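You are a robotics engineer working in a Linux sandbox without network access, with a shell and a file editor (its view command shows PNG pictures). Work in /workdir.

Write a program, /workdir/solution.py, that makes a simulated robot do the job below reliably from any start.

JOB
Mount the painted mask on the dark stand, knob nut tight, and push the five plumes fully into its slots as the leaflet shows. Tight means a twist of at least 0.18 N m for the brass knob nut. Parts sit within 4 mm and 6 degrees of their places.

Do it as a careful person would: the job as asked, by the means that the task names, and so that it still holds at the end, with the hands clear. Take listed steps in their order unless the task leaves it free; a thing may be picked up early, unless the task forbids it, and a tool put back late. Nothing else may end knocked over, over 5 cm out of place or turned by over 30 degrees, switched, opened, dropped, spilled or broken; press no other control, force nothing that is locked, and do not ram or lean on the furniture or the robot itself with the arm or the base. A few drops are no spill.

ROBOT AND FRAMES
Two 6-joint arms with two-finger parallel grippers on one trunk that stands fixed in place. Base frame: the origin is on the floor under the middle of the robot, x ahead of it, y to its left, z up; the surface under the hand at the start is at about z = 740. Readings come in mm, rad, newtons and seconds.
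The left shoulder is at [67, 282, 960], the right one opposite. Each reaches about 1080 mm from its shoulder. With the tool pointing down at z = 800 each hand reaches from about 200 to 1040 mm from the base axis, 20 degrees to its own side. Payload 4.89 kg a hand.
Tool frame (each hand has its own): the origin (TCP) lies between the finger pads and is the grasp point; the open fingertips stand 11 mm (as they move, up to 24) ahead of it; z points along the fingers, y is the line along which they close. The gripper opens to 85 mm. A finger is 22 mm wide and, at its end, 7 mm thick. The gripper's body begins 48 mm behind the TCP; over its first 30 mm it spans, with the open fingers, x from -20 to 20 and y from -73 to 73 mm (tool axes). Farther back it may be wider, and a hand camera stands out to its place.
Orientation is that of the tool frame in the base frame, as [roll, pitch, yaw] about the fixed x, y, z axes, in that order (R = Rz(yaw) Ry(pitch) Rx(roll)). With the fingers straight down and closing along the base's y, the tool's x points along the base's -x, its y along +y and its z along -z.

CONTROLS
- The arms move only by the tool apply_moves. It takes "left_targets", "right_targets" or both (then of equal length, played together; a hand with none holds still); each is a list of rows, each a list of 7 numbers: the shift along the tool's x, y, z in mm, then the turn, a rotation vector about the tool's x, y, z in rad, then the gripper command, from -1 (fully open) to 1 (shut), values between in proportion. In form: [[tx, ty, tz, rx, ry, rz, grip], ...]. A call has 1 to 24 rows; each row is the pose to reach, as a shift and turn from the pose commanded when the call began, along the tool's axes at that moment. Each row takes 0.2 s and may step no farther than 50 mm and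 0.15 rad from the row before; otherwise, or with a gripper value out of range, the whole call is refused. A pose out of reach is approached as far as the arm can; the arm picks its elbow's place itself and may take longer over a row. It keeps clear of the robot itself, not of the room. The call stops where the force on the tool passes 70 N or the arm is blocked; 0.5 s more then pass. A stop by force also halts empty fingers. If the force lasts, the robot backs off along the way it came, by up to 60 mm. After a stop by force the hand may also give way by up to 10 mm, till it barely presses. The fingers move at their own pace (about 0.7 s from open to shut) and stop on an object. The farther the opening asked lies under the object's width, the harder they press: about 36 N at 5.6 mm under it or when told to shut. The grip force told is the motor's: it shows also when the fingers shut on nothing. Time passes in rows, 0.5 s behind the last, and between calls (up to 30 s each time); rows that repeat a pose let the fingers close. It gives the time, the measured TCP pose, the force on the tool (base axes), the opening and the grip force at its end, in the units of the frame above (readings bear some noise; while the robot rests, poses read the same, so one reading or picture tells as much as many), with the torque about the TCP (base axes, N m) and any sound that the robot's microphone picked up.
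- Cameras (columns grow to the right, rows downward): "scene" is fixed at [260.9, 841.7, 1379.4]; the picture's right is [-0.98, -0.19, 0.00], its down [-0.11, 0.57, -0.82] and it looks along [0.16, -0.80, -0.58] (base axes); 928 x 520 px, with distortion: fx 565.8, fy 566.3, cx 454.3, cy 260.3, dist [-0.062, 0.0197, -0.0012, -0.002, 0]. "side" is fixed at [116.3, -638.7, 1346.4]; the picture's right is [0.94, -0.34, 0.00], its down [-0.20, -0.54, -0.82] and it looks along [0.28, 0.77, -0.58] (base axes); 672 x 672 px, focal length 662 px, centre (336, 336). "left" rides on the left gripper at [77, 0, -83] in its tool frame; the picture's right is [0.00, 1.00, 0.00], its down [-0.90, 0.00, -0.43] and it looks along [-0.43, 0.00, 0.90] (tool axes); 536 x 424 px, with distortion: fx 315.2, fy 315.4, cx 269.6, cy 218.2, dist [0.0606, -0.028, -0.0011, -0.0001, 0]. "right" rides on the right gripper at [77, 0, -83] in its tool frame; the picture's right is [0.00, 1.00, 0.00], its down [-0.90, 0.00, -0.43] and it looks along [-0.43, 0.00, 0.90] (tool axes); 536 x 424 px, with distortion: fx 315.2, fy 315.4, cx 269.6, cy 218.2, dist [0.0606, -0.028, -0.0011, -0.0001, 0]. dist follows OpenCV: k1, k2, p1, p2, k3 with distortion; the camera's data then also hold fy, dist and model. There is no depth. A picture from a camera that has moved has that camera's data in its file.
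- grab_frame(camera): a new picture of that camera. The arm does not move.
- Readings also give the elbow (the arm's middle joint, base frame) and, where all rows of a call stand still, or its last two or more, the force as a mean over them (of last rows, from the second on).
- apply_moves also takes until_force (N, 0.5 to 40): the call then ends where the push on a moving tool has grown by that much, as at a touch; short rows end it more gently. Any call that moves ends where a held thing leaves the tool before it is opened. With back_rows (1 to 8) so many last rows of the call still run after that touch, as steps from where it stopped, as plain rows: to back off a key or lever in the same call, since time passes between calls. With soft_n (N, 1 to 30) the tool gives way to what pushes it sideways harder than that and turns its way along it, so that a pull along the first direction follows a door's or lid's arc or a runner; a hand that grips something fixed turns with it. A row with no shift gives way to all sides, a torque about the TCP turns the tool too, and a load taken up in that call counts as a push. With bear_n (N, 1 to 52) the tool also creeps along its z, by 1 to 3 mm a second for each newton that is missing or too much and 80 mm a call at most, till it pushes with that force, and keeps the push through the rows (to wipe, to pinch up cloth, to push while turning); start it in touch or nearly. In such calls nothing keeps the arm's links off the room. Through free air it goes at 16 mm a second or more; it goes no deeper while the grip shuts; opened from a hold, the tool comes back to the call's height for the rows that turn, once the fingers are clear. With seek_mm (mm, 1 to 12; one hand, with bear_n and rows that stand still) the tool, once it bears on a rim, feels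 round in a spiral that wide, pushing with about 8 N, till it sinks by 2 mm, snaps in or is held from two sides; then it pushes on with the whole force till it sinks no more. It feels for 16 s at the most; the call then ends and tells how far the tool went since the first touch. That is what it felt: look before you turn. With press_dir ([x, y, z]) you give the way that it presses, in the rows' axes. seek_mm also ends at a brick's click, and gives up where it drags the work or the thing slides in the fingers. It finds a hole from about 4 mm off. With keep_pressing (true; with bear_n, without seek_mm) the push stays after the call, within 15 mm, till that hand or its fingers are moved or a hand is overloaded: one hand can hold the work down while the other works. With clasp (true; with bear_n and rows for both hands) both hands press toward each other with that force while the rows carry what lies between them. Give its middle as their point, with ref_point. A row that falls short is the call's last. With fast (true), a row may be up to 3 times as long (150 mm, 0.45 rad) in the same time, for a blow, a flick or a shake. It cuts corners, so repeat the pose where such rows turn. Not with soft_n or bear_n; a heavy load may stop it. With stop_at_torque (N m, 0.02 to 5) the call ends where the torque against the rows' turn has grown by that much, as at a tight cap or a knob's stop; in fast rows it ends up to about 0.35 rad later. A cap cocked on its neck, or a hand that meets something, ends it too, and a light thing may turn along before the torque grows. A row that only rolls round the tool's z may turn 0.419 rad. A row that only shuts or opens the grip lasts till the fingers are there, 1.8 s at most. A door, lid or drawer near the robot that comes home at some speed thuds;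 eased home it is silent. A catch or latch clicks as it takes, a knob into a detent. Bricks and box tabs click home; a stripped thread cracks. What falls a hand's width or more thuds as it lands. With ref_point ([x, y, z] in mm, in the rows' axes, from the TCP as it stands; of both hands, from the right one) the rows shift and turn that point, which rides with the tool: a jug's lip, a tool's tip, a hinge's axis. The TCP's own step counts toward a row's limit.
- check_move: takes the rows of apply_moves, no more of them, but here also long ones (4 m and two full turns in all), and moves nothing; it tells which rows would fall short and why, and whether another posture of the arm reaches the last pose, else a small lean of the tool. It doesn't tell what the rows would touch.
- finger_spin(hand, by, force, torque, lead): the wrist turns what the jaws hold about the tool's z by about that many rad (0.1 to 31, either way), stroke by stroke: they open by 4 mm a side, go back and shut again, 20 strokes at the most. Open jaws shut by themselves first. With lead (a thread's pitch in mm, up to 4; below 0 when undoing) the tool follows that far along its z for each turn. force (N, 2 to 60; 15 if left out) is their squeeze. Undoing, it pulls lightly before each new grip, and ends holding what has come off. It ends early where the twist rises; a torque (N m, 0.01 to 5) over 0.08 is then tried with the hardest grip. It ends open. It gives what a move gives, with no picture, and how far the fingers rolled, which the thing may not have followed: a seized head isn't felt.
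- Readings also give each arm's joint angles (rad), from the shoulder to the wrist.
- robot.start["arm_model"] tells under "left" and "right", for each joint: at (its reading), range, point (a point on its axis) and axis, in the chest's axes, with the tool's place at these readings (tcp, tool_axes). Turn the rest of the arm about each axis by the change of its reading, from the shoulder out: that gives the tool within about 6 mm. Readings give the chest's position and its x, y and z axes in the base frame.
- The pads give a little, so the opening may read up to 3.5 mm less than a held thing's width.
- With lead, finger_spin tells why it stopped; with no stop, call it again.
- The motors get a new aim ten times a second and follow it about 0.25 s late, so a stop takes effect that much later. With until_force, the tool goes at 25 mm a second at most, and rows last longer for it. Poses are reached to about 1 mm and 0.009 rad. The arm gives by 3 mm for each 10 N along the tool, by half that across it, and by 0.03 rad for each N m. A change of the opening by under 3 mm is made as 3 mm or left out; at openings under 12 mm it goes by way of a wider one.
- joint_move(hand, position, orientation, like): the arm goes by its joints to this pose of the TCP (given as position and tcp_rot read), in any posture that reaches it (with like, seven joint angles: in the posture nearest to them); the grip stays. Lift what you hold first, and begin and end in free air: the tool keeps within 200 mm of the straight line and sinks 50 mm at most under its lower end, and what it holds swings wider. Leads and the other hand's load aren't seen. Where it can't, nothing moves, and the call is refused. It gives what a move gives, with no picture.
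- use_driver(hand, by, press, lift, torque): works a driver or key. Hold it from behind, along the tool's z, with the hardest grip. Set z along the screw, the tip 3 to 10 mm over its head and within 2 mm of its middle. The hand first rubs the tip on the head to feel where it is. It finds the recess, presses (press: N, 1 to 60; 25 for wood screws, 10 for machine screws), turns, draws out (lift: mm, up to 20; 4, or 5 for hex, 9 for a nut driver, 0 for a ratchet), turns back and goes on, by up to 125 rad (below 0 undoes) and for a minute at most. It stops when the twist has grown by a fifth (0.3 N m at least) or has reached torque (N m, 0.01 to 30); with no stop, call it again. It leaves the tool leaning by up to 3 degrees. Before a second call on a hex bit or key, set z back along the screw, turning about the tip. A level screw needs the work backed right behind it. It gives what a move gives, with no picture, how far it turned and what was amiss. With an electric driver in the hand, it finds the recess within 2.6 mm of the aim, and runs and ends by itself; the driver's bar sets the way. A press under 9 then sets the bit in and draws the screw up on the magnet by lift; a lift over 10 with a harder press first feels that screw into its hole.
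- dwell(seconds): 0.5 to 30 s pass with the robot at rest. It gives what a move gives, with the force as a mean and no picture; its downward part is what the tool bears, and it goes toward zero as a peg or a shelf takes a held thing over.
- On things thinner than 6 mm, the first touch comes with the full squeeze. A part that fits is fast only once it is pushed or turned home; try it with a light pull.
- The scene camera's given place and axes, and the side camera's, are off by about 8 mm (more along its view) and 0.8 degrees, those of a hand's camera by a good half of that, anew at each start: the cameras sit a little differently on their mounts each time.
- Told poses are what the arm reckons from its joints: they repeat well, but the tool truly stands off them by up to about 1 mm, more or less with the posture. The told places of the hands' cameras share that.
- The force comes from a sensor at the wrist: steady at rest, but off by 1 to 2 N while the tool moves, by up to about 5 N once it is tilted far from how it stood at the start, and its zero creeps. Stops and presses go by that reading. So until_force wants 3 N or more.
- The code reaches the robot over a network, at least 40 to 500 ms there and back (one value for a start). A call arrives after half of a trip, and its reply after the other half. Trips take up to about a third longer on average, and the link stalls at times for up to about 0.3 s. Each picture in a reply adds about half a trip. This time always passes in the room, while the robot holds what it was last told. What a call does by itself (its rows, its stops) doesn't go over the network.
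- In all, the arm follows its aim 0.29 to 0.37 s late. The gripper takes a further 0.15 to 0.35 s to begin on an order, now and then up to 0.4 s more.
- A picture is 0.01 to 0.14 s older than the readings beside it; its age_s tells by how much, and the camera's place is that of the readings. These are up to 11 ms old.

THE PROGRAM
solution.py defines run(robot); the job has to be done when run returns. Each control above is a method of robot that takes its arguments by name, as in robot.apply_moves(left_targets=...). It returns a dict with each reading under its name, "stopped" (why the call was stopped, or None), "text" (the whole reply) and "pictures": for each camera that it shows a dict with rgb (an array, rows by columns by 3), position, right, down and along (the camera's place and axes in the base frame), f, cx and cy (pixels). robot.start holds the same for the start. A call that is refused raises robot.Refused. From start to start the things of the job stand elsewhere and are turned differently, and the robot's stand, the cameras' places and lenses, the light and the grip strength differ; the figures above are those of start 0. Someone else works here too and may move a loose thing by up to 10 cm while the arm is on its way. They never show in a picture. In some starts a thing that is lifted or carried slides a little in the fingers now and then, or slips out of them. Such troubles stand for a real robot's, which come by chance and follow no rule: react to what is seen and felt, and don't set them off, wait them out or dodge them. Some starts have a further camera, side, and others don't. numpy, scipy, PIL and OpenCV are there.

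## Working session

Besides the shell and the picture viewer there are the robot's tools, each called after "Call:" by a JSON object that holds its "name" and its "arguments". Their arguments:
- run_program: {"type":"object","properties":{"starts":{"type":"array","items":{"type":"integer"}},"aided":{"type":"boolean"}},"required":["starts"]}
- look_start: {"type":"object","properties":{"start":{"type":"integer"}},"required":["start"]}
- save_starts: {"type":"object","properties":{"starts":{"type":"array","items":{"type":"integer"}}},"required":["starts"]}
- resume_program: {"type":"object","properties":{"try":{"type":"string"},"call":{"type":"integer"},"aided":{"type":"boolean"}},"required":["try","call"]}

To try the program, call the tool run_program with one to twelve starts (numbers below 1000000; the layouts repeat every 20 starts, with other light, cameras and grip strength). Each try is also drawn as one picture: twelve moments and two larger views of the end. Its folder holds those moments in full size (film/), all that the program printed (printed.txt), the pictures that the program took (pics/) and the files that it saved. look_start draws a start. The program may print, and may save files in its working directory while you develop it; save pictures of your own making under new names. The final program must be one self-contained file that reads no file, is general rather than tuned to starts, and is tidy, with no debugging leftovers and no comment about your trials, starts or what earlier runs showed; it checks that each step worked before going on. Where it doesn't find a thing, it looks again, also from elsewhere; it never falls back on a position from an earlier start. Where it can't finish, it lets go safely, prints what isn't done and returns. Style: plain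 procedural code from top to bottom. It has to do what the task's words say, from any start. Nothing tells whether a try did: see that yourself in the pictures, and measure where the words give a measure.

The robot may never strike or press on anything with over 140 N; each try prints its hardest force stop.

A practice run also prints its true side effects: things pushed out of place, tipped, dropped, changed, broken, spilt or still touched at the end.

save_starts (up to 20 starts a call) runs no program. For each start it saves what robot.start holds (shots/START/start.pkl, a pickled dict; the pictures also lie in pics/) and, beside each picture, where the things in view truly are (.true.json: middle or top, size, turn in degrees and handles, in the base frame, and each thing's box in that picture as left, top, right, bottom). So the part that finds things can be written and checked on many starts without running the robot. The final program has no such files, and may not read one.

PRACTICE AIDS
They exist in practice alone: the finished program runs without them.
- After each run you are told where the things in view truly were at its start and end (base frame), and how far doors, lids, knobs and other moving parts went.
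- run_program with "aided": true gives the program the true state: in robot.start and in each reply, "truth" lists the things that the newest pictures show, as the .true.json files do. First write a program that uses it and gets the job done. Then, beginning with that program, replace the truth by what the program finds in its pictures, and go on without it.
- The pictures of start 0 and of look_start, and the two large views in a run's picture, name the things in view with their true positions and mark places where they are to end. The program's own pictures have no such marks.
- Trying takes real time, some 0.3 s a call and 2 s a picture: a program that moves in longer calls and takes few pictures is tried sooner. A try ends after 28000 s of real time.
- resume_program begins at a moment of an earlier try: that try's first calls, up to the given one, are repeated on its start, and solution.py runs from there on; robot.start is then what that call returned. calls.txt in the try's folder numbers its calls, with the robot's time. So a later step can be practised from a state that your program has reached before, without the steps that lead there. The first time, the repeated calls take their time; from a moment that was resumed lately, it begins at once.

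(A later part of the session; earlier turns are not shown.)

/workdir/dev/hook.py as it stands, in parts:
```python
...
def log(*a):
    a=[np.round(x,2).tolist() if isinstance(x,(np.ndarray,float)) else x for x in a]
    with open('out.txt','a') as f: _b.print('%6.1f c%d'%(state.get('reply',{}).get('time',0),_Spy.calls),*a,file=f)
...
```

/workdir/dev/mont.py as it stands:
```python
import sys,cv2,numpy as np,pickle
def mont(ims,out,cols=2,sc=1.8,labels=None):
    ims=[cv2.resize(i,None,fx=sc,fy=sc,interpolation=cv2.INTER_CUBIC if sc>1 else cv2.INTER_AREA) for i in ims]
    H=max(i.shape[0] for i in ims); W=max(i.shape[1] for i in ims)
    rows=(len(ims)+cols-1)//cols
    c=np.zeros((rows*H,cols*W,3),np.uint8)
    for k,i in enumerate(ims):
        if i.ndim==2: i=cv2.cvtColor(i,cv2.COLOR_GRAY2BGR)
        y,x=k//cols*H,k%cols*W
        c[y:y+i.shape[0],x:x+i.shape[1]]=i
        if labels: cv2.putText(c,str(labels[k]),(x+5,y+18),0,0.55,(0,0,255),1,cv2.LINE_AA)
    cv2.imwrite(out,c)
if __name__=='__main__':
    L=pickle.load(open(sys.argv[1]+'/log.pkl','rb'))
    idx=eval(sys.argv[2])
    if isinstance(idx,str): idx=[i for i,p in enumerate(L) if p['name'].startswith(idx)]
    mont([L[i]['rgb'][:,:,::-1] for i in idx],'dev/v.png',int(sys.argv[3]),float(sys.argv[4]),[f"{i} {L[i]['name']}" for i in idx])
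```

Call:
{"name": "run_program", "arguments": {"starts": [0,1,2], "aided": true}}

```text
start 0: the program ran to its end; ended at 126 s after 93 calls; force stops 0; side effects: none; picture: runs/007_start0/film.png
truly, at the start (base frame, mm): dark mask stand middle [439.0, 160.0, 821.0], turned -90.0 degrees; painted festival mask middle [402.0, 395.0, 818.0], turned -90.0 degrees; yellow plume middle [291.0, 66.0, 754.0], turned -4.0 degrees; pink plume middle [308.0, -277.0, 744.0], turned 93.0 degrees; purple plume middle [339.0, 63.0, 753.0], turned -84.0 degrees; pink plume middle [326.0, 141.0, 753.0], turned -123.0 degrees; yellow plume middle [343.0, -134.0, 754.0], turned -3.0 degrees; brass knob nut middle [359.0, 261.0, 758.0], turned -2.0 degrees; plume holder middle [395.0, -95.0, 762.0], turned -90.0 degrees; plume leaflet middle [727.0, 164.0, 873.0], turned -92.0 degrees; pale mask rest middle [417.0, 395.0, 801.0], turned -90.0 degrees; plume project board middle [404.0, 160.0, 744.0], turned -90.0 degrees
truly, at the end (base frame, mm): dark mask stand middle [439.0, 160.0, 821.0], turned -90.0 degrees; painted festival mask middle [402.0, 395.0, 818.0], turned -90.0 degrees; yellow plume middle [291.0, 66.0, 754.0], turned -4.0 degrees; pink plume middle [308.0, -277.0, 744.0], turned 93.0 degrees; purple plume middle [339.0, 63.0, 753.0], turned -84.0 degrees; pink plume middle [326.0, 141.0, 753.0], turned -123.0 degrees; yellow plume middle [343.0, -134.0, 754.0], turned -3.0 degrees; brass knob nut middle [359.0, 261.0, 758.0], turned -2.0 degrees; plume holder middle [395.0, -95.0, 762.0], turned -90.0 degrees; plume project board middle [404.0, 160.0, 744.0], turned -90.0 degrees; pale mask rest middle [417.0, 395.0,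 801.0], turned -90.0 degrees

start 1: the program ran to its end; ended at 107 s after 89 calls; force stops 0; side effects: none; picture: runs/007_start1/film.png
truly, at the start (base frame, mm): dark mask stand middle [482.0, 130.0, 821.0], turned 50.0 degrees; painted festival mask middle [484.0, 371.0, 818.0], turned -88.0 degrees; yellow plume middle [345.0, 84.0, 750.0], turned 61.0 degrees; pink plume middle [577.0, 20.0, 753.0], turned -29.0 degrees; purple plume middle [554.0, 73.0, 753.0], turned -29.0 degrees; pink plume middle [579.0, -127.0, 753.0], turned 151.0 degrees; yellow plume middle [429.0, -141.0, 754.0], turned -31.0 degrees; brass knob nut middle [347.0, 256.0, 758.0], turned 57.0 degrees; plume holder middle [496.0, -119.0, 762.0], turned -88.0 degrees; plume leaflet middle [807.0, 222.0, 873.0], turned -95.0 degrees; pale mask rest middle [500.0, 372.0, 801.0], turned -88.0 degrees; plume project board middle [495.0, 136.0, 744.0], turned -88.0 degrees
truly, at the end (base frame, mm): dark mask stand middle [482.0, 130.0, 821.0], turned 50.0 degrees; painted festival mask middle [484.0, 371.0, 818.0], turned -88.0 degrees; yellow plume middle [345.0, 84.0, 750.0], turned 61.0 degrees; pink plume middle [577.0, 20.0, 753.0], turned -29.0 degrees; purple plume middle [554.0, 73.0, 753.0], turned -29.0 degrees; pink plume middle [579.0, -127.0, 753.0], turned 151.0 degrees; yellow plume middle [429.0, -141.0, 754.0], turned -31.0 degrees; brass knob nut middle [347.0, 256.0, 758.0], turned 57.0 degrees; plume holder middle [496.0, -119.0, 762.0], turned -88.0 degrees; plume project board middle [495.0, 136.0, 744.0], turned -88.0 degrees; pale mask rest middle [500.0, 372.0, 801.0], turned -88.0 degrees

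start 2: the program ran to its end; ended at 120 s after 89 calls; force stops 0; side effects: none; picture: runs/007_start2/film.png
truly, at the start (base frame, mm): dark mask stand middle [417.0, 177.0, 821.0], turned -108.0 degrees; painted festival mask middle [456.0, 453.0, 818.0], turned -92.0 degrees; yellow plume middle [404.0, -3.0, 776.0], turned 120.0 degrees; pink plume middle [373.0, -102.0, 753.0], turned -177.0 degrees; purple plume middle [345.0, -161.0, 752.0], turned 41.0 degrees; pink plume middle [520.0, -101.0, 763.0], turned -142.0 degrees; yellow plume middle [331.0, -58.0, 754.0], turned -34.0 degrees; brass knob nut middle [389.0, 301.0, 758.0], turned 156.0 degrees; plume project board middle [448.0, 218.0, 744.0], turned -92.0 degrees; plume leaflet middle [754.0, 141.0, 873.0], turned -86.0 degrees; plume holder middle [427.0, -36.0, 762.0], turned -92.0 degrees; pale mask rest middle [472.0, 452.0, 801.0], turned -92.0 degrees
truly, at the end (base frame, mm): dark mask stand middle [417.0, 177.0, 821.0], turned -108.0 degrees; painted festival mask middle [456.0, 453.0, 818.0], turned -92.0 degrees; yellow plume middle [404.0, -3.0, 776.0], turned 120.0 degrees; pink plume middle [373.0, -102.0, 753.0], turned -177.0 degrees; purple plume middle [345.0, -161.0, 752.0], turned 41.0 degrees; pink plume middle [520.0, -101.0, 763.0], turned -142.0 degrees; yellow plume middle [331.0, -58.0, 754.0], turned -34.0 degrees; brass knob nut middle [389.0, 301.0, 758.0], turned 156.0 degrees; plume holder middle [427.0, -36.0, 762.0], turned -92.0 degrees; plume project board middle [448.0, 218.0, 744.0], turned -92.0 degrees; pale mask rest middle [472.0, 452.0, 801.0], turned -92.0 degrees; plume leaflet middle [754.0, 141.0, 873.0], turned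 -86.0 degrees
```

```bash
cd /workdir && cat runs/007_start0/out.txt; tail -3 runs/007_start1/out.txt runs/007_start2/out.txt; python3 dev/mont.py runs/007_start2 "range(12)" 4 0.9
```

```text
  34.6 c30 stand 150.0 22.0 [0.03, -0.58, -0.35, 0.13, 0.2, -0.02]
  36.9 c32 stand 150.0 22.0 [-0.05, 0.49, -0.01, 0.11, -0.11, -0.08]
  39.2 c34 stand 150.0 22.0 [-0.08, 0.41, -0.23, 0.27, -0.11, -0.12]
  44.0 c38 mask 150.0 22.0 [0.49, -0.27, 0.11, 0.03, -0.01, -0.05]
  46.4 c40 mask 150.0 22.0 [0.41, -0.4, 0.23, -0.06, -0.0, 0.14]
  48.9 c42 mask 150.0 22.0 [0.18, -0.21, -0.17, -0.03, -0.01, 0.05]
  56.7 c47 nut 150.0 22.0 [0.03, -0.1, -0.57, 0.1, -0.0, -0.18]
  63.6 c51 nut 150.0 22.0 [-0.03, -0.94, 0.01, -0.12, 0.11, 0.02]
  77.8 c57 yellow plume 1 210.0 22.0 [0.19, 0.02, -0.38, 0.13, -0.04, -0.0]
  83.0 c61 yellow plume 1 210.0 22.0 [-0.14, -0.63, 0.14, -0.1, 0.22, 0.09]
  88.8 c65 pink plume 1 210.0 22.0 [-0.21, -0.33, 0.6, 0.16, 0.17, -0.09]
  94.3 c69 pink plume 1 210.0 22.0 [-0.17, 0.35, 0.28, -0.24, -0.11, 0.14]
 100.0 c73 purple plume 1 210.0 22.0 [0.21, -0.23, 0.33, 0.01, 0.44, -0.08]
 105.1 c77 purple plume 1 210.0 22.0 [0.57, 0.48, 0.26, -0.01, -0.12, -0.2]
 109.6 c81 pink plume 2 210.0 22.0 [-0.24, -0.64, 0.5, 0.19, -0.0, 0.32]
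 114.7 c85 pink plume 2 210.0 22.0 [0.33, -0.11, 0.3, -0.1, 0.28, 0.14]
 120.3 c89 yellow plume 2 210.0 22.0 [0.02, 0.23, 0.21, 0.02, 0.14, 0.12]
 126.0 c93 yellow plume 2 210.0 22.0 [0.35, 0.01, 0.3, 0.08, 0.14, -0.18]
 126.0 c93 END real 88 cpu 4 pictures 30tail: option used in invalid context -- 3
```

View /workdir/dev/v.png

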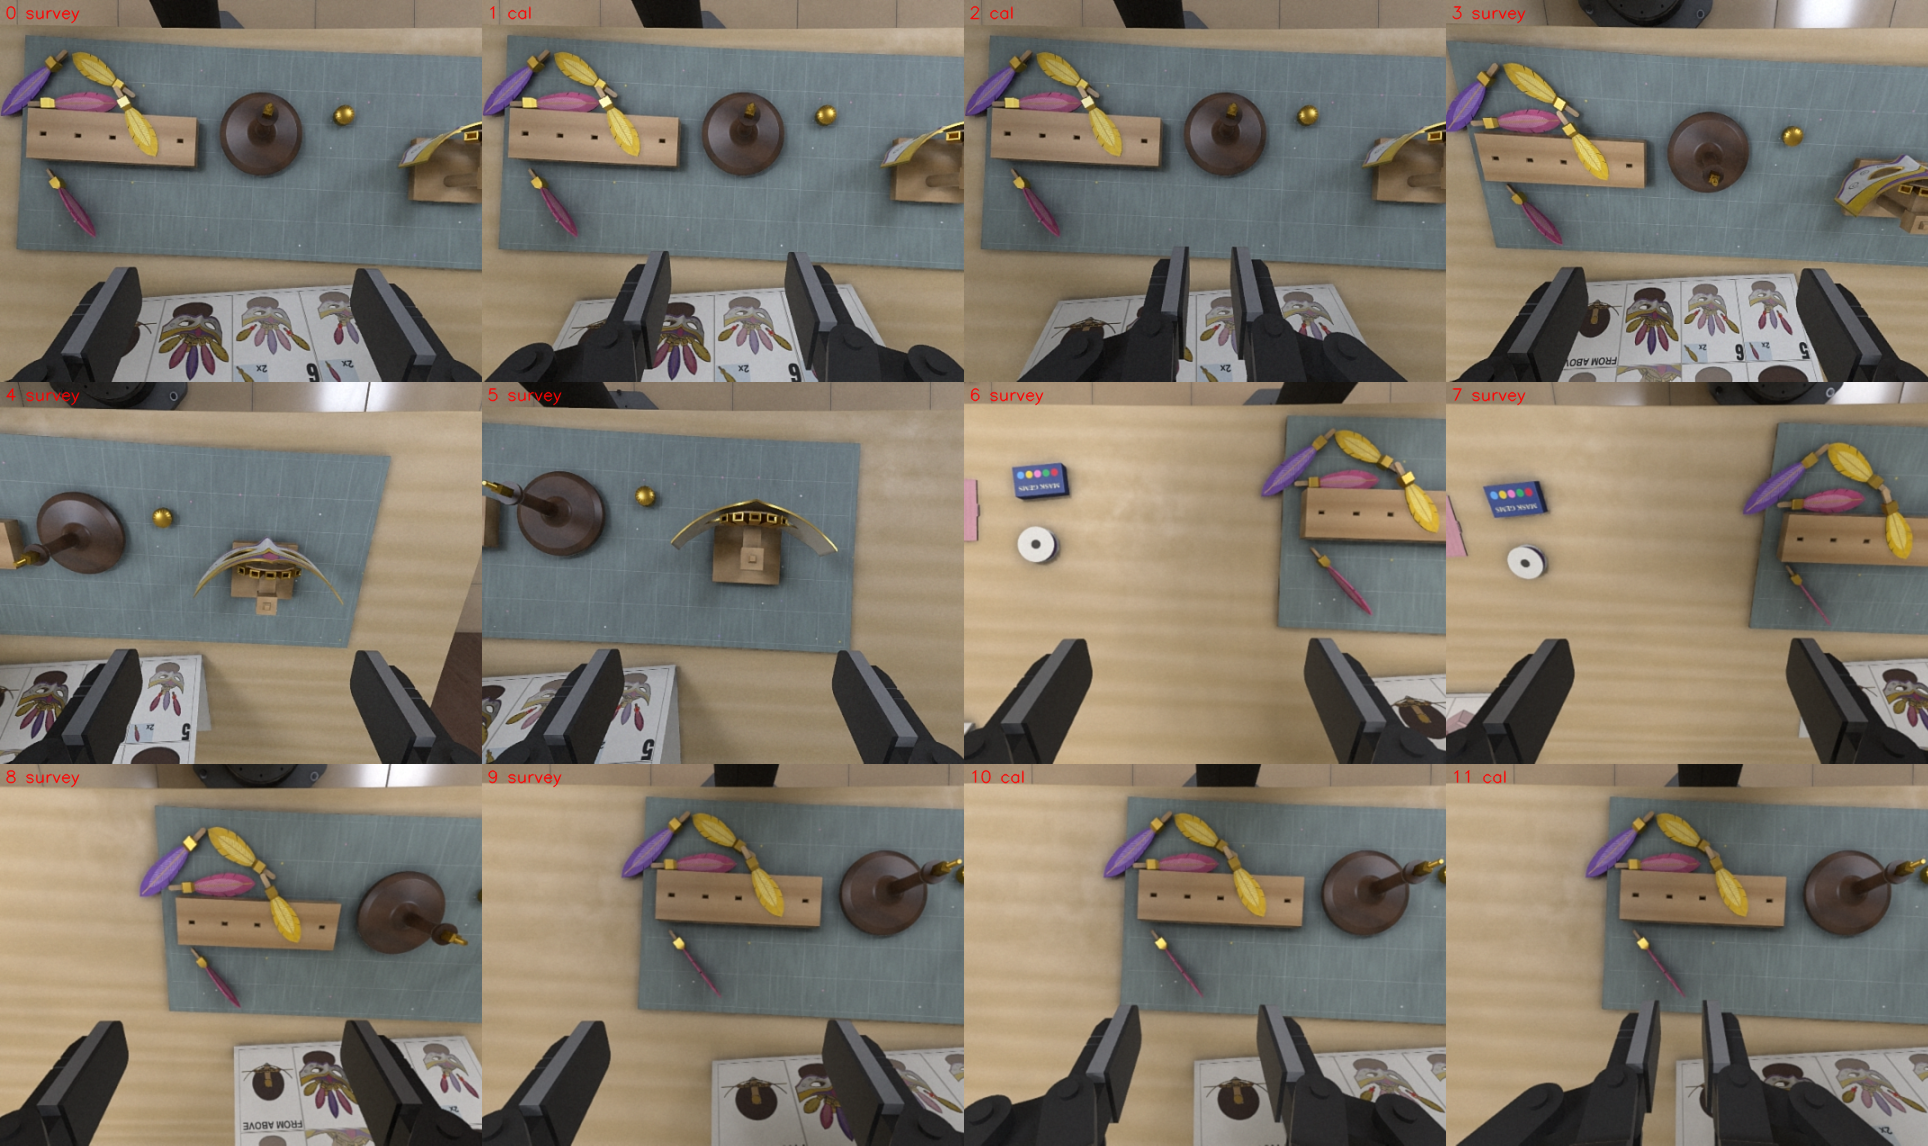

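Call:
{"name": "run_program", "arguments": {"starts": [3,4,5,6,7,8,9,10,11], "aided": true}}

```text
start 3: the program ran to its end; ended at 108 s after 91 calls; force stops 0; side effects: none; picture: runs/008_start3/film.png
truly, at the start (base frame, mm): dark mask stand middle [494.0, 188.0, 821.0], turned 85.0 degrees; painted festival mask middle [439.0, 453.0, 818.0], turned -88.0 degrees; yellow plume middle [402.0, -170.0, 754.0], turned -120.0 degrees; pink plume middle [355.0, -78.0, 753.0], turned -33.0 degrees; purple plume middle [370.0, 76.0, 753.0], turned -159.0 degrees; pink plume middle [315.0, 239.0, 753.0], turned 31.0 degrees; yellow plume middle [339.0, -20.0, 754.0], turned 119.0 degrees; brass knob nut middle [309.0, 428.0, 758.0], turned 78.0 degrees; plume leaflet middle [775.0, 140.0, 873.0], turned -86.0 degrees; plume holder middle [448.0, -37.0, 762.0], turned -88.0 degrees; pale mask rest middle [454.0, 454.0, 801.0], turned -88.0 degrees; plume project board middle [449.0, 218.0, 744.0], turned -88.0 degrees
truly, at the end (base frame, mm): dark mask stand middle [494.0, 188.0, 821.0], turned 85.0 degrees; painted festival mask middle [439.0, 453.0, 818.0], turned -88.0 degrees; yellow plume middle [402.0, -170.0, 754.0], turned -120.0 degrees; pink plume middle [355.0, -78.0, 753.0], turned -33.0 degrees; purple plume middle [370.0, 76.0, 753.0], turned -159.0 degrees; pink plume middle [315.0, 239.0, 753.0], turned 31.0 degrees; yellow plume middle [339.0, -20.0, 754.0], turned 119.0 degrees; brass knob nut middle [309.0, 428.0, 758.0], turned 78.0 degrees; plume holder middle [448.0, -37.0, 762.0], turned -88.0 degrees; plume project board middle [449.0, 218.0, 744.0], turned -88.0 degrees; pale mask rest middle [454.0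, 454.0, 801.0], turned -88.0 degrees; plume leaflet middle [775.0, 140.0, 873.0], turned -86.0 degrees

start 4: the program ran to its end; ended at 125 s after 89 calls; force stops 0; side effects: none; picture: runs/008_start4/film.png
truly, at the start (base frame, mm): dark mask stand middle [484.0, 185.0, 821.0], turned -88.0 degrees; painted festival mask middle [438.0, 419.0, 818.0], turned -88.0 degrees; yellow plume middle [345.0, 156.0, 754.0], turned -6.0 degrees; pink plume middle [397.0, 77.0, 753.0], turned -74.0 degrees; purple plume middle [320.0, 54.0, 753.0], turned -122.0 degrees; pink plume middle [345.0, 137.0, 754.0], turned -75.0 degrees; yellow plume middle [403.0, -271.0, 745.0], turned 30.0 degrees; brass knob nut middle [315.0, 320.0, 758.0], turned 148.0 degrees; pale mask rest middle [454.0, 419.0, 801.0], turned -88.0 degrees; plume holder middle [448.0, -71.0, 762.0], turned -88.0 degrees; plume project board middle [449.0, 184.0, 744.0], turned -88.0 degrees; plume leaflet middle [765.0, 96.0, 873.0], turned -88.0 degrees
truly, at the end (base frame, mm): dark mask stand middle [484.0, 185.0, 821.0], turned -88.0 degrees; painted festival mask middle [438.0, 419.0, 818.0], turned -88.0 degrees; yellow plume middle [345.0, 156.0, 754.0], turned -6.0 degrees; pink plume middle [397.0, 77.0, 753.0], turned -74.0 degrees; purple plume middle [320.0, 54.0, 753.0], turned -122.0 degrees; pink plume middle [345.0, 137.0, 754.0], turned -75.0 degrees; yellow plume middle [403.0, -271.0, 745.0], turned 30.0 degrees; brass knob nut middle [315.0, 320.0, 758.0], turned 148.0 degrees; blue gem packet middle [370.0, -545.0, 748.0], turned -84.0 degrees; purple ribbon reel middle [465.0, -550.0, 748.0], turned -90.0 degrees; plume holder middle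 [448.0, -71.0, 762.0], turned -88.0 degrees; pale mask rest middle [454.0, 419.0, 801.0], turned -88.0 degrees; plume project board middle [449.0, 184.0, 744.0], turned -88.0 degrees

start 5: the program ran to its end; ended at 123 s after 90 calls; force stops 0; side effects: none; picture: runs/008_start5/film.png
truly, at the start (base frame, mm): dark mask stand middle [449.0, 108.0, 821.0], turned 22.0 degrees; painted festival mask middle [459.0, 350.0, 818.0], turned -91.0 degrees; yellow plume middle [297.0, 151.0, 750.0], turned 65.0 degrees; pink plume middle [352.0, -131.0, 753.0], turned -134.0 degrees; purple plume middle [301.0, 3.0, 750.0], turned 45.0 degrees; pink plume middle [375.0, -255.0, 752.0], turned 6.0 degrees; yellow plume middle [322.0, -43.0, 754.0], turned -152.0 degrees; brass knob nut middle [405.0, 227.0, 758.0], turned 71.0 degrees; plume holder middle [441.0, -140.0, 762.0], turned -91.0 degrees; pale mask rest middle [475.0, 349.0, 801.0], turned -91.0 degrees; plume leaflet middle [766.0, 90.0, 873.0], turned -95.0 degrees; plume project board middle [456.0, 115.0, 744.0], turned -91.0 degrees
truly, at the end (base frame, mm): dark mask stand middle [449.0, 108.0, 821.0], turned 22.0 degrees; painted festival mask middle [459.0, 350.0, 818.0], turned -91.0 degrees; yellow plume middle [297.0, 151.0, 750.0], turned 65.0 degrees; pink plume middle [352.0, -131.0, 753.0], turned -134.0 degrees; purple plume middle [301.0, 3.0, 750.0], turned 45.0 degrees; pink plume middle [375.0, -255.0, 752.0], turned 6.0 degrees; yellow plume middle [322.0, -43.0, 754.0], turned -152.0 degrees; brass knob nut middle [405.0, 227.0, 758.0], turned 71.0 degrees; plume project board middle [456.0, 115.0, 744.0], turned -91.0 degrees; plume holder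 middle [441.0, -140.0, 762.0], turned -91.0 degrees; pale mask rest middle [475.0, 349.0, 801.0], turned -91.0 degrees; plume leaflet middle [766.0, 90.0, 873.0], turned -95.0 degrees

start 6: the program ran to its end; ended at 109 s after 88 calls; force stops 0; side effects: none; picture: runs/008_start6/film.png
truly, at the start (base frame, mm): dark mask stand middle [378.0, 107.0, 821.0], turned -37.0 degrees; painted festival mask middle [453.0, 356.0, 818.0], turned -90.0 degrees; yellow plume middle [407.0, -66.0, 762.0], turned -93.0 degrees; pink plume middle [359.0, -164.0, 753.0], turned 2.0 degrees; purple plume middle [386.0, -15.0, 753.0], turned 131.0 degrees; pink plume middle [332.0, -85.0, 753.0], turned 109.0 degrees; yellow plume middle [548.0, -57.0, 754.0], turned -58.0 degrees; brass knob nut middle [300.0, 269.0, 758.0], turned 146.0 degrees; plume leaflet middle [764.0, 232.0, 873.0], turned -87.0 degrees; pale mask rest middle [468.0, 356.0, 801.0], turned -90.0 degrees; plume holder middle [447.0, -134.0, 762.0], turned -90.0 degrees; plume project board middle [456.0, 121.0, 744.0], turned -90.0 degrees
truly, at the end (base frame, mm): dark mask stand middle [378.0, 107.0, 821.0], turned -37.0 degrees; painted festival mask middle [453.0, 356.0, 818.0], turned -90.0 degrees; yellow plume middle [407.0, -66.0, 762.0], turned -93.0 degrees; pink plume middle [359.0, -164.0, 753.0], turned 2.0 degrees; purple plume middle [386.0, -15.0, 753.0], turned 131.0 degrees; pink plume middle [332.0, -85.0, 753.0], turned 109.0 degrees; yellow plume middle [548.0, -57.0, 754.0], turned -58.0 degrees; brass knob nut middle [300.0, 269.0, 758.0], turned 146.0 degrees; plume holder middle [447.0, -134.0, 762.0], turned -90.0 degrees; plume project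 board middle [456.0, 121.0, 744.0], turned -90.0 degrees; pale mask rest middle [468.0, 356.0, 801.0], turned -90.0 degrees; plume leaflet middle [764.0, 232.0, 873.0], turned -87.0 degrees

start 7: the program ran to its end; ended at 134 s after 91 calls; force stops 0; side effects: none; picture: runs/008_start7/film.png
truly, at the start (base frame, mm): dark mask stand middle [429.0, 60.0, 821.0], turned -92.0 degrees; painted festival mask middle [399.0, 296.0, 818.0], turned -92.0 degrees; yellow plume middle [322.0, 36.0, 754.0], turned 45.0 degrees; pink plume middle [299.0, -232.0, 753.0], turned 36.0 degrees; purple plume middle [377.0, -404.0, 744.0], turned 58.0 degrees; pink plume middle [336.0, -16.0, 753.0], turned -114.0 degrees; yellow plume middle [245.0, -21.0, 752.0], turned -129.0 degrees; brass knob nut middle [340.0, 373.0, 758.0], turned -8.0 degrees; plume leaflet middle [714.0, 108.0, 873.0], turned -86.0 degrees; plume holder middle [377.0, -193.0, 762.0], turned -92.0 degrees; pale mask rest middle [414.0, 296.0, 801.0], turned -92.0 degrees; plume project board middle [394.0, 61.0, 744.0], turned -92.0 degrees
truly, at the end (base frame, mm): dark mask stand middle [429.0, 60.0, 821.0], turned -92.0 degrees; painted festival mask middle [399.0, 296.0, 818.0], turned -92.0 degrees; yellow plume middle [322.0, 36.0, 754.0], turned 45.0 degrees; pink plume middle [299.0, -232.0, 753.0], turned 36.0 degrees; purple plume middle [377.0, -404.0, 744.0], turned 58.0 degrees; pink plume middle [336.0, -16.0, 753.0], turned -114.0 degrees; yellow plume middle [245.0, -21.0, 752.0], turned -129.0 degrees; brass knob nut middle [340.0, 373.0, 758.0], turned -8.0 degrees; plume project board middle [394.0, 61.0, 744.0], turned -92.0 degrees; plume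 holder middle [377.0, -193.0, 762.0], turned -92.0 degrees; pale mask rest middle [414.0, 296.0, 801.0], turned -92.0 degrees

start 8: the program ran to its end; ended at 121 s after 93 calls; force stops 0; side effects: none; picture: runs/008_start8/film.png
truly, at the start (base frame, mm): dark mask stand middle [481.0, 168.0, 821.0], turned -172.0 degrees; painted festival mask middle [484.0, 416.0, 818.0], turned -88.0 degrees; yellow plume middle [428.0, -85.0, 754.0], turned -145.0 degrees; pink plume middle [509.0, -207.0, 753.0], turned -87.0 degrees; purple plume middle [449.0, -92.0, 770.0], turned -35.0 degrees; pink plume middle [517.0, 69.0, 753.0], turned -93.0 degrees; yellow plume middle [345.0, 80.0, 750.0], turned 47.0 degrees; brass knob nut middle [494.0, 298.0, 758.0], turned 73.0 degrees; plume project board middle [495.0, 182.0, 744.0], turned -88.0 degrees; pale mask rest middle [499.0, 417.0, 801.0], turned -88.0 degrees; plume holder middle [496.0, -74.0, 762.0], turned -88.0 degrees; plume leaflet middle [818.0, 76.0, 873.0], turned -88.0 degrees; purple ribbon reel middle [515.0, -600.0, 748.0], turned -90.0 degrees
truly, at the end (base frame, mm): dark mask stand middle [481.0, 168.0, 821.0], turned -172.0 degrees; painted festival mask middle [484.0, 416.0, 818.0], turned -88.0 degrees; yellow plume middle [428.0, -85.0, 754.0], turned -145.0 degrees; pink plume middle [509.0, -207.0, 753.0], turned -87.0 degrees; purple plume middle [449.0, -92.0, 770.0], turned -35.0 degrees; pink plume middle [517.0, 69.0, 753.0], turned -93.0 degrees; yellow plume middle [345.0, 80.0, 750.0], turned 47.0 degrees; brass knob nut middle [494.0, 298.0, 758.0], turned 73.0 degrees; plume holder middle [496.0, -74.0, 762.0], turned -88.0 degrees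; plume project board middle [495.0, 182.0, 744.0], turned -88.0 degrees; pale mask rest middle [499.0, 417.0, 801.0], turned -88.0 degrees; plume leaflet middle [818.0, 76.0, 873.0], turned -88.0 degrees

start 9: the program ran to its end; ended at 129 s after 93 calls; force stops 0; side effects: none; picture: runs/008_start9/film.png
truly, at the start (base frame, mm): dark mask stand middle [289.0, 160.0, 821.0], turned -68.0 degrees; painted festival mask middle [386.0, 399.0, 818.0], turned -91.0 degrees; yellow plume middle [317.0, -191.0, 753.0], turned 1.0 degrees; pink plume middle [316.0, -72.0, 754.0], turned -168.0 degrees; purple plume middle [501.0, -266.0, 744.0], turned 90.0 degrees; pink plume middle [405.0, 125.0, 753.0], turned -24.0 degrees; yellow plume middle [303.0, -95.0, 754.0], turned -180.0 degrees; brass knob nut middle [291.0, 441.0, 758.0], turned -16.0 degrees; plume leaflet middle [690.0, 85.0, 873.0], turned -90.0 degrees; plume project board middle [384.0, 164.0, 744.0], turned -91.0 degrees; plume holder middle [371.0, -90.0, 762.0], turned -91.0 degrees; purple ribbon reel middle [415.0, -600.0, 748.0], turned -90.0 degrees; pale mask rest middle [402.0, 399.0, 801.0], turned -91.0 degrees
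truly, at the end (base frame, mm): dark mask stand middle [289.0, 160.0, 821.0], turned -68.0 degrees; painted festival mask middle [386.0, 399.0, 818.0], turned -91.0 degrees; yellow plume middle [317.0, -191.0, 753.0], turned 1.0 degrees; pink plume middle [316.0, -72.0, 754.0], turned -168.0 degrees; purple plume middle [501.0, -266.0, 744.0], turned 90.0 degrees; pink plume middle [405.0, 125.0, 753.0], turned -24.0 degrees; yellow plume middle [303.0, -95.0, 754.0], turned -180.0 degrees; brass knob nut middle [316.0, 501.0, 758.0], turned -16.0 degrees; plume holder middle [371.0, -90.0, 762.0], turned -91.0 degrees; plume project board middle [384.0, 164.0, 744.0], turned -91.0 degrees; pale mask rest middle [402.0, 399.0, 801.0], turned -91.0 degrees; plume leaflet middle [690.0, 85.0, 873.0], turned -90.0 degrees

start 10: the program ran to its end; ended at 111 s after 89 calls; force stops 0; side effects: none; picture: runs/008_start10/film.png
truly, at the start (base frame, mm): dark mask stand middle [472.0, 134.0, 821.0], turned -89.0 degrees; painted festival mask middle [430.0, 368.0, 818.0], turned -89.0 degrees; yellow plume middle [371.0, 118.0, 754.0], turned -46.0 degrees; pink plume middle [344.0, -59.0, 753.0], turned -21.0 degrees; purple plume middle [353.0, -162.0, 753.0], turned 153.0 degrees; pink plume middle [293.0, -43.0, 753.0], turned 9.0 degrees; yellow plume middle [485.0, -137.0, 754.0], turned 173.0 degrees; brass knob nut middle [342.0, 193.0, 758.0], turned -124.0 degrees; pale mask rest middle [446.0, 369.0, 801.0], turned -89.0 degrees; plume holder middle [432.0, -122.0, 762.0], turned -89.0 degrees; plume leaflet middle [775.0, 140.0, 873.0], turned -75.0 degrees; plume project board middle [437.0, 134.0, 744.0], turned -89.0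 degrees
truly, at the end (base frame, mm): dark mask stand middle [472.0, 134.0, 821.0], turned -89.0 degrees; painted festival mask middle [430.0, 368.0, 818.0], turned -89.0 degrees; yellow plume middle [371.0, 118.0, 754.0], turned -46.0 degrees; pink plume middle [344.0, -59.0, 753.0], turned -21.0 degrees; purple plume middle [353.0, -162.0, 753.0], turned 153.0 degrees; pink plume middle [293.0, -43.0, 753.0], turned 9.0 degrees; yellow plume middle [485.0, -137.0, 754.0], turned 173.0 degrees; brass knob nut middle [342.0, 193.0, 758.0], turned -124.0 degrees; plume holder middle [432.0, -122.0, 762.0], turned -89.0 degrees; pale mask rest middle [446.0, 369.0, 801.0], turned -89.0 degrees; plume project board middle [437.0, 134.0, 744.0], turned -89.0 degrees; plume leaflet middle [775.0, 140.0, 873.0], turned -75.0 degrees

start 11: the program ran to its end; ended at 138 s after 89 calls; force stops 0; side effects: none; picture: runs/008_start11/film.png
truly, at the start (base frame, mm): dark mask stand middle [403.0, 147.0, 821.0], turned 168.0 degrees; painted festival mask middle [462.0, 332.0, 818.0], turned -91.0 degrees; yellow plume middle [342.0, 78.0, 757.0], turned -97.0 degrees; pink plume middle [401.0, -19.0, 753.0], turned -179.0 degrees; purple plume middle [351.0, 13.0, 753.0], turned -29.0 degrees; pink plume middle [389.0, -237.0, 753.0], turned -4.0 degrees; yellow plume middle [358.0, -97.0, 754.0], turned -138.0 degrees; brass knob nut middle [324.0, 256.0, 758.0], turned 89.0 degrees; plume holder middle [444.0, -157.0, 762.0], turned -91.0 degrees; pale mask rest middle [478.0, 332.0, 801.0], turned -91.0 degrees; plume project board middle [459.0, 97.0, 744.0], turned -91.0 degrees; plume leaflet middle [785.0, 101.0, 873.0],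 turned -93.0 degrees
truly, at the end (base frame, mm): dark mask stand middle [403.0, 147.0, 821.0], turned 168.0 degrees; painted festival mask middle [462.0, 332.0, 818.0], turned -91.0 degrees; yellow plume middle [342.0, 78.0, 757.0], turned -97.0 degrees; pink plume middle [401.0, -19.0, 753.0], turned -179.0 degrees; purple plume middle [351.0, 13.0, 753.0], turned -29.0 degrees; pink plume middle [389.0, -237.0, 753.0], turned -4.0 degrees; yellow plume middle [358.0, -97.0, 754.0], turned -138.0 degrees; brass knob nut middle [324.0, 256.0, 758.0], turned 89.0 degrees; plume holder middle [444.0, -157.0, 762.0], turned -91.0 degrees; plume project board middle [459.0, 97.0, 744.0], turned -91.0 degrees; pale mask rest middle [478.0, 332.0, 801.0], turned -91.0 degrees; plume leaflet middle [785.0, 101.0, 873.0], turned -93.0 degrees
```

Call:
{"name": "run_program", "arguments": {"starts": [12,13,14,15,16,17,18,19], "aided": true}}

```text
start 12: the program ran to its end; ended at 117 s after 89 calls; force stops 0; side effects: none; picture: runs/009_start12/film.png
truly, at the start (base frame, mm): dark mask stand middle [534.0, 168.0, 821.0], turned -89.0 degrees; painted festival mask middle [495.0, 403.0, 818.0], turned -89.0 degrees; yellow plume middle [415.0, 217.0, 754.0], turned -23.0 degrees; pink plume middle [438.0, 117.0, 753.0], turned -136.0 degrees; purple plume middle [366.0, 128.0, 753.0], turned -148.0 degrees; pink plume middle [472.0, -341.0, 744.0], turned 3.0 degrees; yellow plume middle [385.0, 5.0, 754.0], turned -17.0 degrees; brass knob nut middle [350.0, 353.0, 758.0], turned -111.0 degrees; pale mask rest middle [511.0, 403.0, 801.0], turned -89.0 degrees; plume holder middle [491.0, -87.0, 762.0], turned -89.0 degrees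; plume project board middle [499.0, 168.0, 744.0], turned -89.0 degrees; plume leaflet middle [834.0, 94.0, 873.0], turned -94.0 degrees
truly, at the end (base frame, mm): dark mask stand middle [534.0, 168.0, 821.0], turned -89.0 degrees; painted festival mask middle [495.0, 403.0, 818.0], turned -89.0 degrees; yellow plume middle [415.0, 217.0, 754.0], turned -23.0 degrees; pink plume middle [438.0, 117.0, 753.0], turned -136.0 degrees; purple plume middle [366.0, 128.0, 753.0], turned -148.0 degrees; pink plume middle [472.0, -341.0, 744.0], turned 3.0 degrees; yellow plume middle [385.0, 5.0, 754.0], turned -17.0 degrees; brass knob nut middle [350.0, 353.0, 758.0], turned -111.0 degrees; plume holder middle [491.0, -87.0, 762.0], turned -89.0 degrees; plume project board middle [499.0, 168.0, 744.0], turned -89.0 degrees; pale mask rest middle [511.0, 403.0, 801.0], turned -89.0 degrees

start 13: the program ran to its end; ended at 114 s after 91 calls; force stops 0; side effects: none; picture: runs/009_start13/film.png
truly, at the start (base frame, mm): dark mask stand middle [436.0, 213.0, 821.0], turned -91.0 degrees; painted festival mask middle [403.0, 449.0, 818.0], turned -91.0 degrees; yellow plume middle [291.0, 122.0, 754.0], turned 64.0 degrees; pink plume middle [326.0, -12.0, 753.0], turned -158.0 degrees; purple plume middle [432.0, 128.0, 753.0], turned -73.0 degrees; pink plume middle [497.0, -38.0, 753.0], turned -94.0 degrees; yellow plume middle [289.0, -75.0, 754.0], turned 157.0 degrees; brass knob nut middle [318.0, 377.0, 758.0], turned 10.0 degrees; pale mask rest middle [418.0, 449.0, 801.0], turned -91.0 degrees; plume leaflet middle [703.0, 68.0, 873.0], turned -85.0 degrees; plume holder middle [389.0, -41.0, 762.0], turned -91.0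 degrees; plume project board middle [401.0, 214.0, 744.0], turned -91.0 degrees
truly, at the end (base frame, mm): dark mask stand middle [436.0, 213.0, 821.0], turned -91.0 degrees; painted festival mask middle [403.0, 449.0, 818.0], turned -91.0 degrees; yellow plume middle [291.0, 122.0, 754.0], turned 64.0 degrees; pink plume middle [326.0, -12.0, 753.0], turned -158.0 degrees; purple plume middle [432.0, 128.0, 753.0], turned -73.0 degrees; pink plume middle [497.0, -38.0, 753.0], turned -94.0 degrees; yellow plume middle [289.0, -75.0, 754.0], turned 157.0 degrees; brass knob nut middle [318.0, 377.0, 758.0], turned 10.0 degrees; plume holder middle [389.0, -41.0, 762.0], turned -91.0 degrees; plume project board middle [401.0, 214.0, 744.0], turned -91.0 degrees; pale mask rest middle [418.0, 449.0, 801.0], turned -91.0 degrees; plume leaflet middle [703.0, 68.0, 873.0], turned -85.0 degrees

start 14: the program ran to its end; ended at 165 s after 93 calls; force stops 0; side effects: none; picture: runs/009_start14/film.png
truly, at the start (base frame, mm): dark mask stand middle [529.0, 55.0, 821.0], turned -92.0 degrees; painted festival mask middle [502.0, 291.0, 818.0], turned -92.0 degrees; yellow plume middle [493.0, -43.0, 754.0], turned 126.0 degrees; pink plume middle [404.0, -54.0, 753.0], turned 98.0 degrees; purple plume middle [407.0, 6.0, 753.0], turned 98.0 degrees; pink plume middle [421.0, -197.0, 753.0], turned -11.0 degrees; yellow plume middle [354.0, -148.0, 753.0], turned -110.0 degrees; brass knob nut middle [389.0, 308.0, 758.0], turned 88.0 degrees; pale mask rest middle [517.0, 290.0, 801.0], turned -92.0 degrees; plume holder middle [473.0, -198.0, 762.0], turned -92.0 degrees; plume project board middle [494.0, 56.0, 744.0],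 turned -92.0 degrees; plume leaflet middle [825.0, 60.0, 873.0], turned -80.0 degrees
truly, at the end (base frame, mm): dark mask stand middle [529.0, 55.0, 821.0], turned -92.0 degrees; painted festival mask middle [502.0, 291.0, 818.0], turned -92.0 degrees; yellow plume middle [493.0, -43.0, 754.0], turned 126.0 degrees; pink plume middle [404.0, -54.0, 753.0], turned 98.0 degrees; purple plume middle [407.0, 6.0, 753.0], turned 98.0 degrees; pink plume middle [421.0, -197.0, 753.0], turned -11.0 degrees; yellow plume middle [354.0, -148.0, 753.0], turned -110.0 degrees; brass knob nut middle [395.0, 219.0, 758.0], turned 86.0 degrees; plume holder middle [473.0, -198.0, 762.0], turned -92.0 degrees; plume project board middle [494.0, 56.0, 744.0], turned -92.0 degrees; pale mask rest middle [517.0, 290.0, 801.0], turned -92.0 degrees

start 15: the program ran to its end; ended at 101 s after 88 calls; force stops 0; side effects: none; picture: runs/009_start15/film.png
truly, at the start (base frame, mm): dark mask stand middle [286.0, 146.0, 821.0], turned 75.0 degrees; painted festival mask middle [403.0, 375.0, 818.0], turned -90.0 degrees; yellow plume middle [356.0, -322.0, 745.0], turned -37.0 degrees; pink plume middle [368.0, -66.0, 776.0], turned 123.0 degrees; purple plume middle [295.0, -212.0, 753.0], turned 2.0 degrees; pink plume middle [336.0, -220.0, 753.0], turned -168.0 degrees; yellow plume middle [355.0, -257.0, 765.0], turned -52.0 degrees; brass knob nut middle [439.0, 163.0, 758.0], turned -97.0 degrees; plume leaflet middle [731.0, 84.0, 873.0], turned -89.0 degrees; plume project board middle [405.0, 140.0, 744.0], turned -90.0 degrees; plume holder middle [395.0, -115.0, 762.0], turned -90.0 degrees; purple ribbon reel middle [415.0, -600.0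, 748.0], turned -90.0 degrees; pale mask rest middle [419.0, 375.0, 801.0], turned -90.0 degrees; blue gem packet middle [320.0, -595.0, 748.0], turned -84.0 degrees
truly, at the end (base frame, mm): dark mask stand middle [286.0, 146.0, 821.0], turned 75.0 degrees; painted festival mask middle [403.0, 375.0, 818.0], turned -90.0 degrees; yellow plume middle [356.0, -322.0, 745.0], turned -37.0 degrees; pink plume middle [368.0, -66.0, 776.0], turned 123.0 degrees; purple plume middle [295.0, -212.0, 753.0], turned 2.0 degrees; pink plume middle [336.0, -220.0, 753.0], turned -168.0 degrees; yellow plume middle [355.0, -257.0, 765.0], turned -52.0 degrees; brass knob nut middle [439.0, 163.0, 758.0], turned -97.0 degrees; plume holder middle [395.0, -115.0, 762.0], turned -90.0 degrees; pale mask rest middle [419.0, 375.0, 801.0], turned -90.0 degrees; blue gem packet middle [320.0, -595.0, 748.0], turned -84.0 degrees; purple ribbon reel middle [415.0, -600.0, 748.0], turned -90.0 degrees; plume project board middle [405.0, 140.0, 744.0], turned -90.0 degrees

start 16: the program ran to its end; ended at 112 s after 89 calls; force stops 0; side effects: none; picture: runs/009_start16/film.png
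truly, at the start (base frame, mm): dark mask stand middle [435.0, 123.0, 821.0], turned -19.0 degrees; painted festival mask middle [437.0, 401.0, 818.0], turned -88.0 degrees; yellow plume middle [308.0, 234.0, 754.0], turned 37.0 degrees; pink plume middle [425.0, -95.0, 776.0], turned 132.0 degrees; purple plume middle [351.0, -21.0, 753.0], turned -8.0 degrees; pink plume middle [316.0, 88.0, 753.0], turned -40.0 degrees; yellow plume middle [527.0, -148.0, 754.0], turned -34.0 degrees; brass knob nut middle [312.0, 305.0, 758.0], turned 60.0 degrees; plume holder middle [444.0, -89.0, 762.0], turned -88.0 degrees; plume leaflet middle [750.0, 241.0, 873.0], turned -87.0 degrees; pale mask rest middle [452.0, 402.0, 801.0], turned -88.0 degrees; plume project board middle [446.0, 167.0, 744.0], turned -88.0 degrees
truly, at the end (base frame, mm): dark mask stand middle [435.0, 123.0, 821.0], turned -19.0 degrees; painted festival mask middle [437.0, 401.0, 818.0], turned -88.0 degrees; yellow plume middle [308.0, 234.0, 754.0], turned 37.0 degrees; pink plume middle [425.0, -95.0, 776.0], turned 132.0 degrees; purple plume middle [351.0, -21.0, 753.0], turned -8.0 degrees; pink plume middle [316.0, 88.0, 753.0], turned -40.0 degrees; yellow plume middle [527.0, -148.0, 754.0], turned -34.0 degrees; brass knob nut middle [312.0, 305.0, 758.0], turned 60.0 degrees; plume holder middle [444.0, -89.0, 762.0], turned -88.0 degrees; pale mask rest middle [452.0, 402.0, 801.0], turned -88.0 degrees; purple ribbon reel middle [465.0, -550.0, 748.0], turned -90.0 degrees; blue gem packet middle [370.0, -545.0, 748.0], turned -84.0 degrees; plume project board middle [446.0, 167.0, 744.0], turned -88.0 degrees

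start 17: the program ran to its end; ended at 118 s after 92 calls; force stops 0; side effects: none; picture: runs/009_start17/film.png
truly, at the start (base frame, mm): dark mask stand middle [402.0, 54.0, 821.0], turned 57.0 degrees; painted festival mask middle [408.0, 317.0, 818.0], turned -91.0 degrees; yellow plume middle [399.0, -303.0, 769.0], turned 6.0 degrees; pink plume middle [299.0, -223.0, 753.0], turned -164.0 degrees; purple plume middle [299.0, -124.0, 763.0], turned -43.0 degrees; pink plume middle [289.0, -73.0, 753.0], turned -61.0 degrees; yellow plume middle [229.0, 4.0, 748.0], turned -168.0 degrees; brass knob nut middle [255.0, 132.0, 758.0], turned 133.0 degrees; plume leaflet middle [731.0, 134.0, 873.0], turned -97.0 degrees; plume project board middle [404.0, 82.0, 744.0], turned -91.0 degrees; plume holder middle [389.0, -173.0, 762.0], turned -91.0 degrees; pale mask rest middle [423.0, 317.0, 801.0], turned -91.0 degrees; purple ribbon reel middle [415.0, -650.0, 748.0], turned -90.0 degrees
truly, at the end (base frame, mm): dark mask stand middle [402.0, 54.0, 821.0], turned 57.0 degrees; painted festival mask middle [408.0, 317.0, 818.0], turned -91.0 degrees; yellow plume middle [399.0, -303.0, 769.0], turned 6.0 degrees; pink plume middle [299.0, -223.0, 753.0], turned -164.0 degrees; purple plume middle [299.0, -124.0, 763.0], turned -43.0 degrees; pink plume middle [289.0, -73.0, 753.0], turned -61.0 degrees; yellow plume middle [229.0, 4.0, 748.0], turned -168.0 degrees; brass knob nut middle [255.0, 132.0, 758.0], turned 133.0 degrees; plume project board middle [404.0, 82.0, 744.0], turned -91.0 degrees; plume holder middle [389.0, -173.0, 762.0], turned -91.0 degrees; pale mask rest middle [423.0, 317.0, 801.0], turned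 -91.0 degrees

start 18: the program ran to its end; ended at 108 s after 88 calls; force stops 0; side effects: none; picture: runs/009_start18/film.png
truly, at the start (base frame, mm): dark mask stand middle [300.0, 182.0, 821.0], turned -35.0 degrees; painted festival mask middle [399.0, 430.0, 818.0], turned -91.0 degrees; yellow plume middle [403.0, 290.0, 754.0], turned 0.0 degrees; pink plume middle [436.0, 66.0, 753.0], turned -178.0 degrees; purple plume middle [500.0, -144.0, 753.0], turned 97.0 degrees; pink plume middle [348.0, 113.0, 753.0], turned -35.0 degrees; yellow plume middle [256.0, 25.0, 753.0], turned -65.0 degrees; brass knob nut middle [248.0, 365.0, 758.0], turned -17.0 degrees; plume leaflet middle [711.0, 119.0, 873.0], turned -96.0 degrees; pale mask rest middle [414.0, 430.0, 801.0], turned -91.0 degrees; plume holder middle [384.0, -60.0, 762.0], turned -91.0 degrees; plume project board middle [397.0, 195.0, 744.0], turned -91.0 degrees
truly, at the end (base frame, mm): dark mask stand middle [300.0, 182.0, 821.0], turned -35.0 degrees; painted festival mask middle [399.0, 430.0, 818.0], turned -91.0 degrees; yellow plume middle [403.0, 290.0, 754.0], turned 0.0 degrees; pink plume middle [436.0, 66.0, 753.0], turned -178.0 degrees; purple plume middle [500.0, -144.0, 753.0], turned 97.0 degrees; pink plume middle [348.0, 113.0, 753.0], turned -35.0 degrees; yellow plume middle [256.0, 25.0, 753.0], turned -65.0 degrees; brass knob nut middle [248.0, 365.0, 758.0], turned -17.0 degrees; plume holder middle [384.0, -60.0, 762.0], turned -91.0 degrees; plume project board middle [397.0, 195.0, 744.0], turned -91.0 degrees; pale mask rest middle [414.0, 430.0, 801.0], turned -91.0 degrees; plume leaflet middle [711.0, 119.0, 873.0], turned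 -96.0 degrees

start 19: the program crashed; ended at 3 s after 1 calls; force stops 0; side effects: none; picture: runs/009_start19/film.png
truly, at the start (base frame, mm): dark mask stand middle [687.0, 169.0, 821.0], turned -91.0 degrees; painted festival mask middle [655.0, 404.0, 818.0], turned -91.0 degrees; yellow plume middle [546.0, -221.0, 751.0], turned -22.0 degrees; pink plume middle [508.0, 65.0, 753.0], turned 164.0 degrees; purple plume middle [558.0, 97.0, 753.0], turned -166.0 degrees; pink plume middle [589.0, -50.0, 763.0], turned 93.0 degrees; yellow plume middle [532.0, 175.0, 754.0], turned -41.0 degrees; brass knob nut middle [594.0, 175.0, 758.0], turned 70.0 degrees; pale mask rest middle [670.0, 404.0, 801.0], turned -91.0 degrees; plume holder middle [637.0, -85.0, 762.0], turned -91.0 degrees; plume project board middle [652.0, 169.0, 744.0], turned -91.0 degrees
truly, at the end (base frame, mm): dark mask stand middle [687.0, 169.0, 821.0], turned -91.0 degrees; painted festival mask middle [655.0, 404.0, 818.0], turned -91.0 degrees; yellow plume middle [546.0, -221.0, 751.0], turned -22.0 degrees; pink plume middle [508.0, 65.0, 753.0], turned 164.0 degrees; purple plume middle [558.0, 97.0, 753.0], turned -166.0 degrees; pink plume middle [589.0, -50.0, 763.0], turned 93.0 degrees; yellow plume middle [532.0, 175.0, 754.0], turned -41.0 degrees; brass knob nut middle [594.0, 175.0, 758.0], turned 70.0 degrees; pale mask rest middle [670.0, 404.0, 801.0], turned -91.0 degrees; plume project board middle [652.0, 169.0, 744.0], turned -91.0 degrees; blue gem packet middle [570.0, -545.0, 748.0], turned -84.0 degrees; purple ribbon reel middle [665.0, -550.0, 748.0], turned -90.0 degrees
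Traceback (most recent call last):
  File "solution.py", line 650, in run
    try: _run(_Spy(robot))
         ~~~~^^^^^^^^^^^^^
  File "solution.py", line 606, in run
    travel(h,pointing([x,y,1190],[np.sin(np.radians(el)),0,-np.cos(np.radians(el))],Y)@inverse(CAMERA_MOUNT)); shot(h,'survey')
    ~~~~~~^^^^^^^^^^^^^^^^^^^^^^^^^^^^^^^^^^^^^^^^^^^^^^^^^^^^^^^^^^^^^^^^^^^^^^^^^^^^^^^^^^^^^^^^^^^^^^^^^^^
  File "solution.py", line 519, in travel
    raise Trouble(f"the {hand} arm finds no free way")
<run_path>.Trouble: the left arm finds no free way
```

```bash
cd /workdir && mkdir -p data && for d in runs/007_start* runs/008_start* runs/009_start*; do n=${d##*start}; ln -sfn ../$d data/$n; done; grep -l TROUBLE data/*/out.txt; grep -h '\*' data/*/out.txt | head; cat > dev/t6.py <<'E'
import sys,pickle; sys.path.insert(0,'dev')
from mont import *
ims=[];lab=[]
for s in range(19):
    L=pickle.load(open(f'data/{s}/log.pkl','rb'))
    ims.append(L[9]['rgb'][:300,:,::-1]);lab.append(s)
mont(ims,'dev/v.png',4,0.93,lab)
E
python3 dev/t6.py
```

```text
(no output)
```

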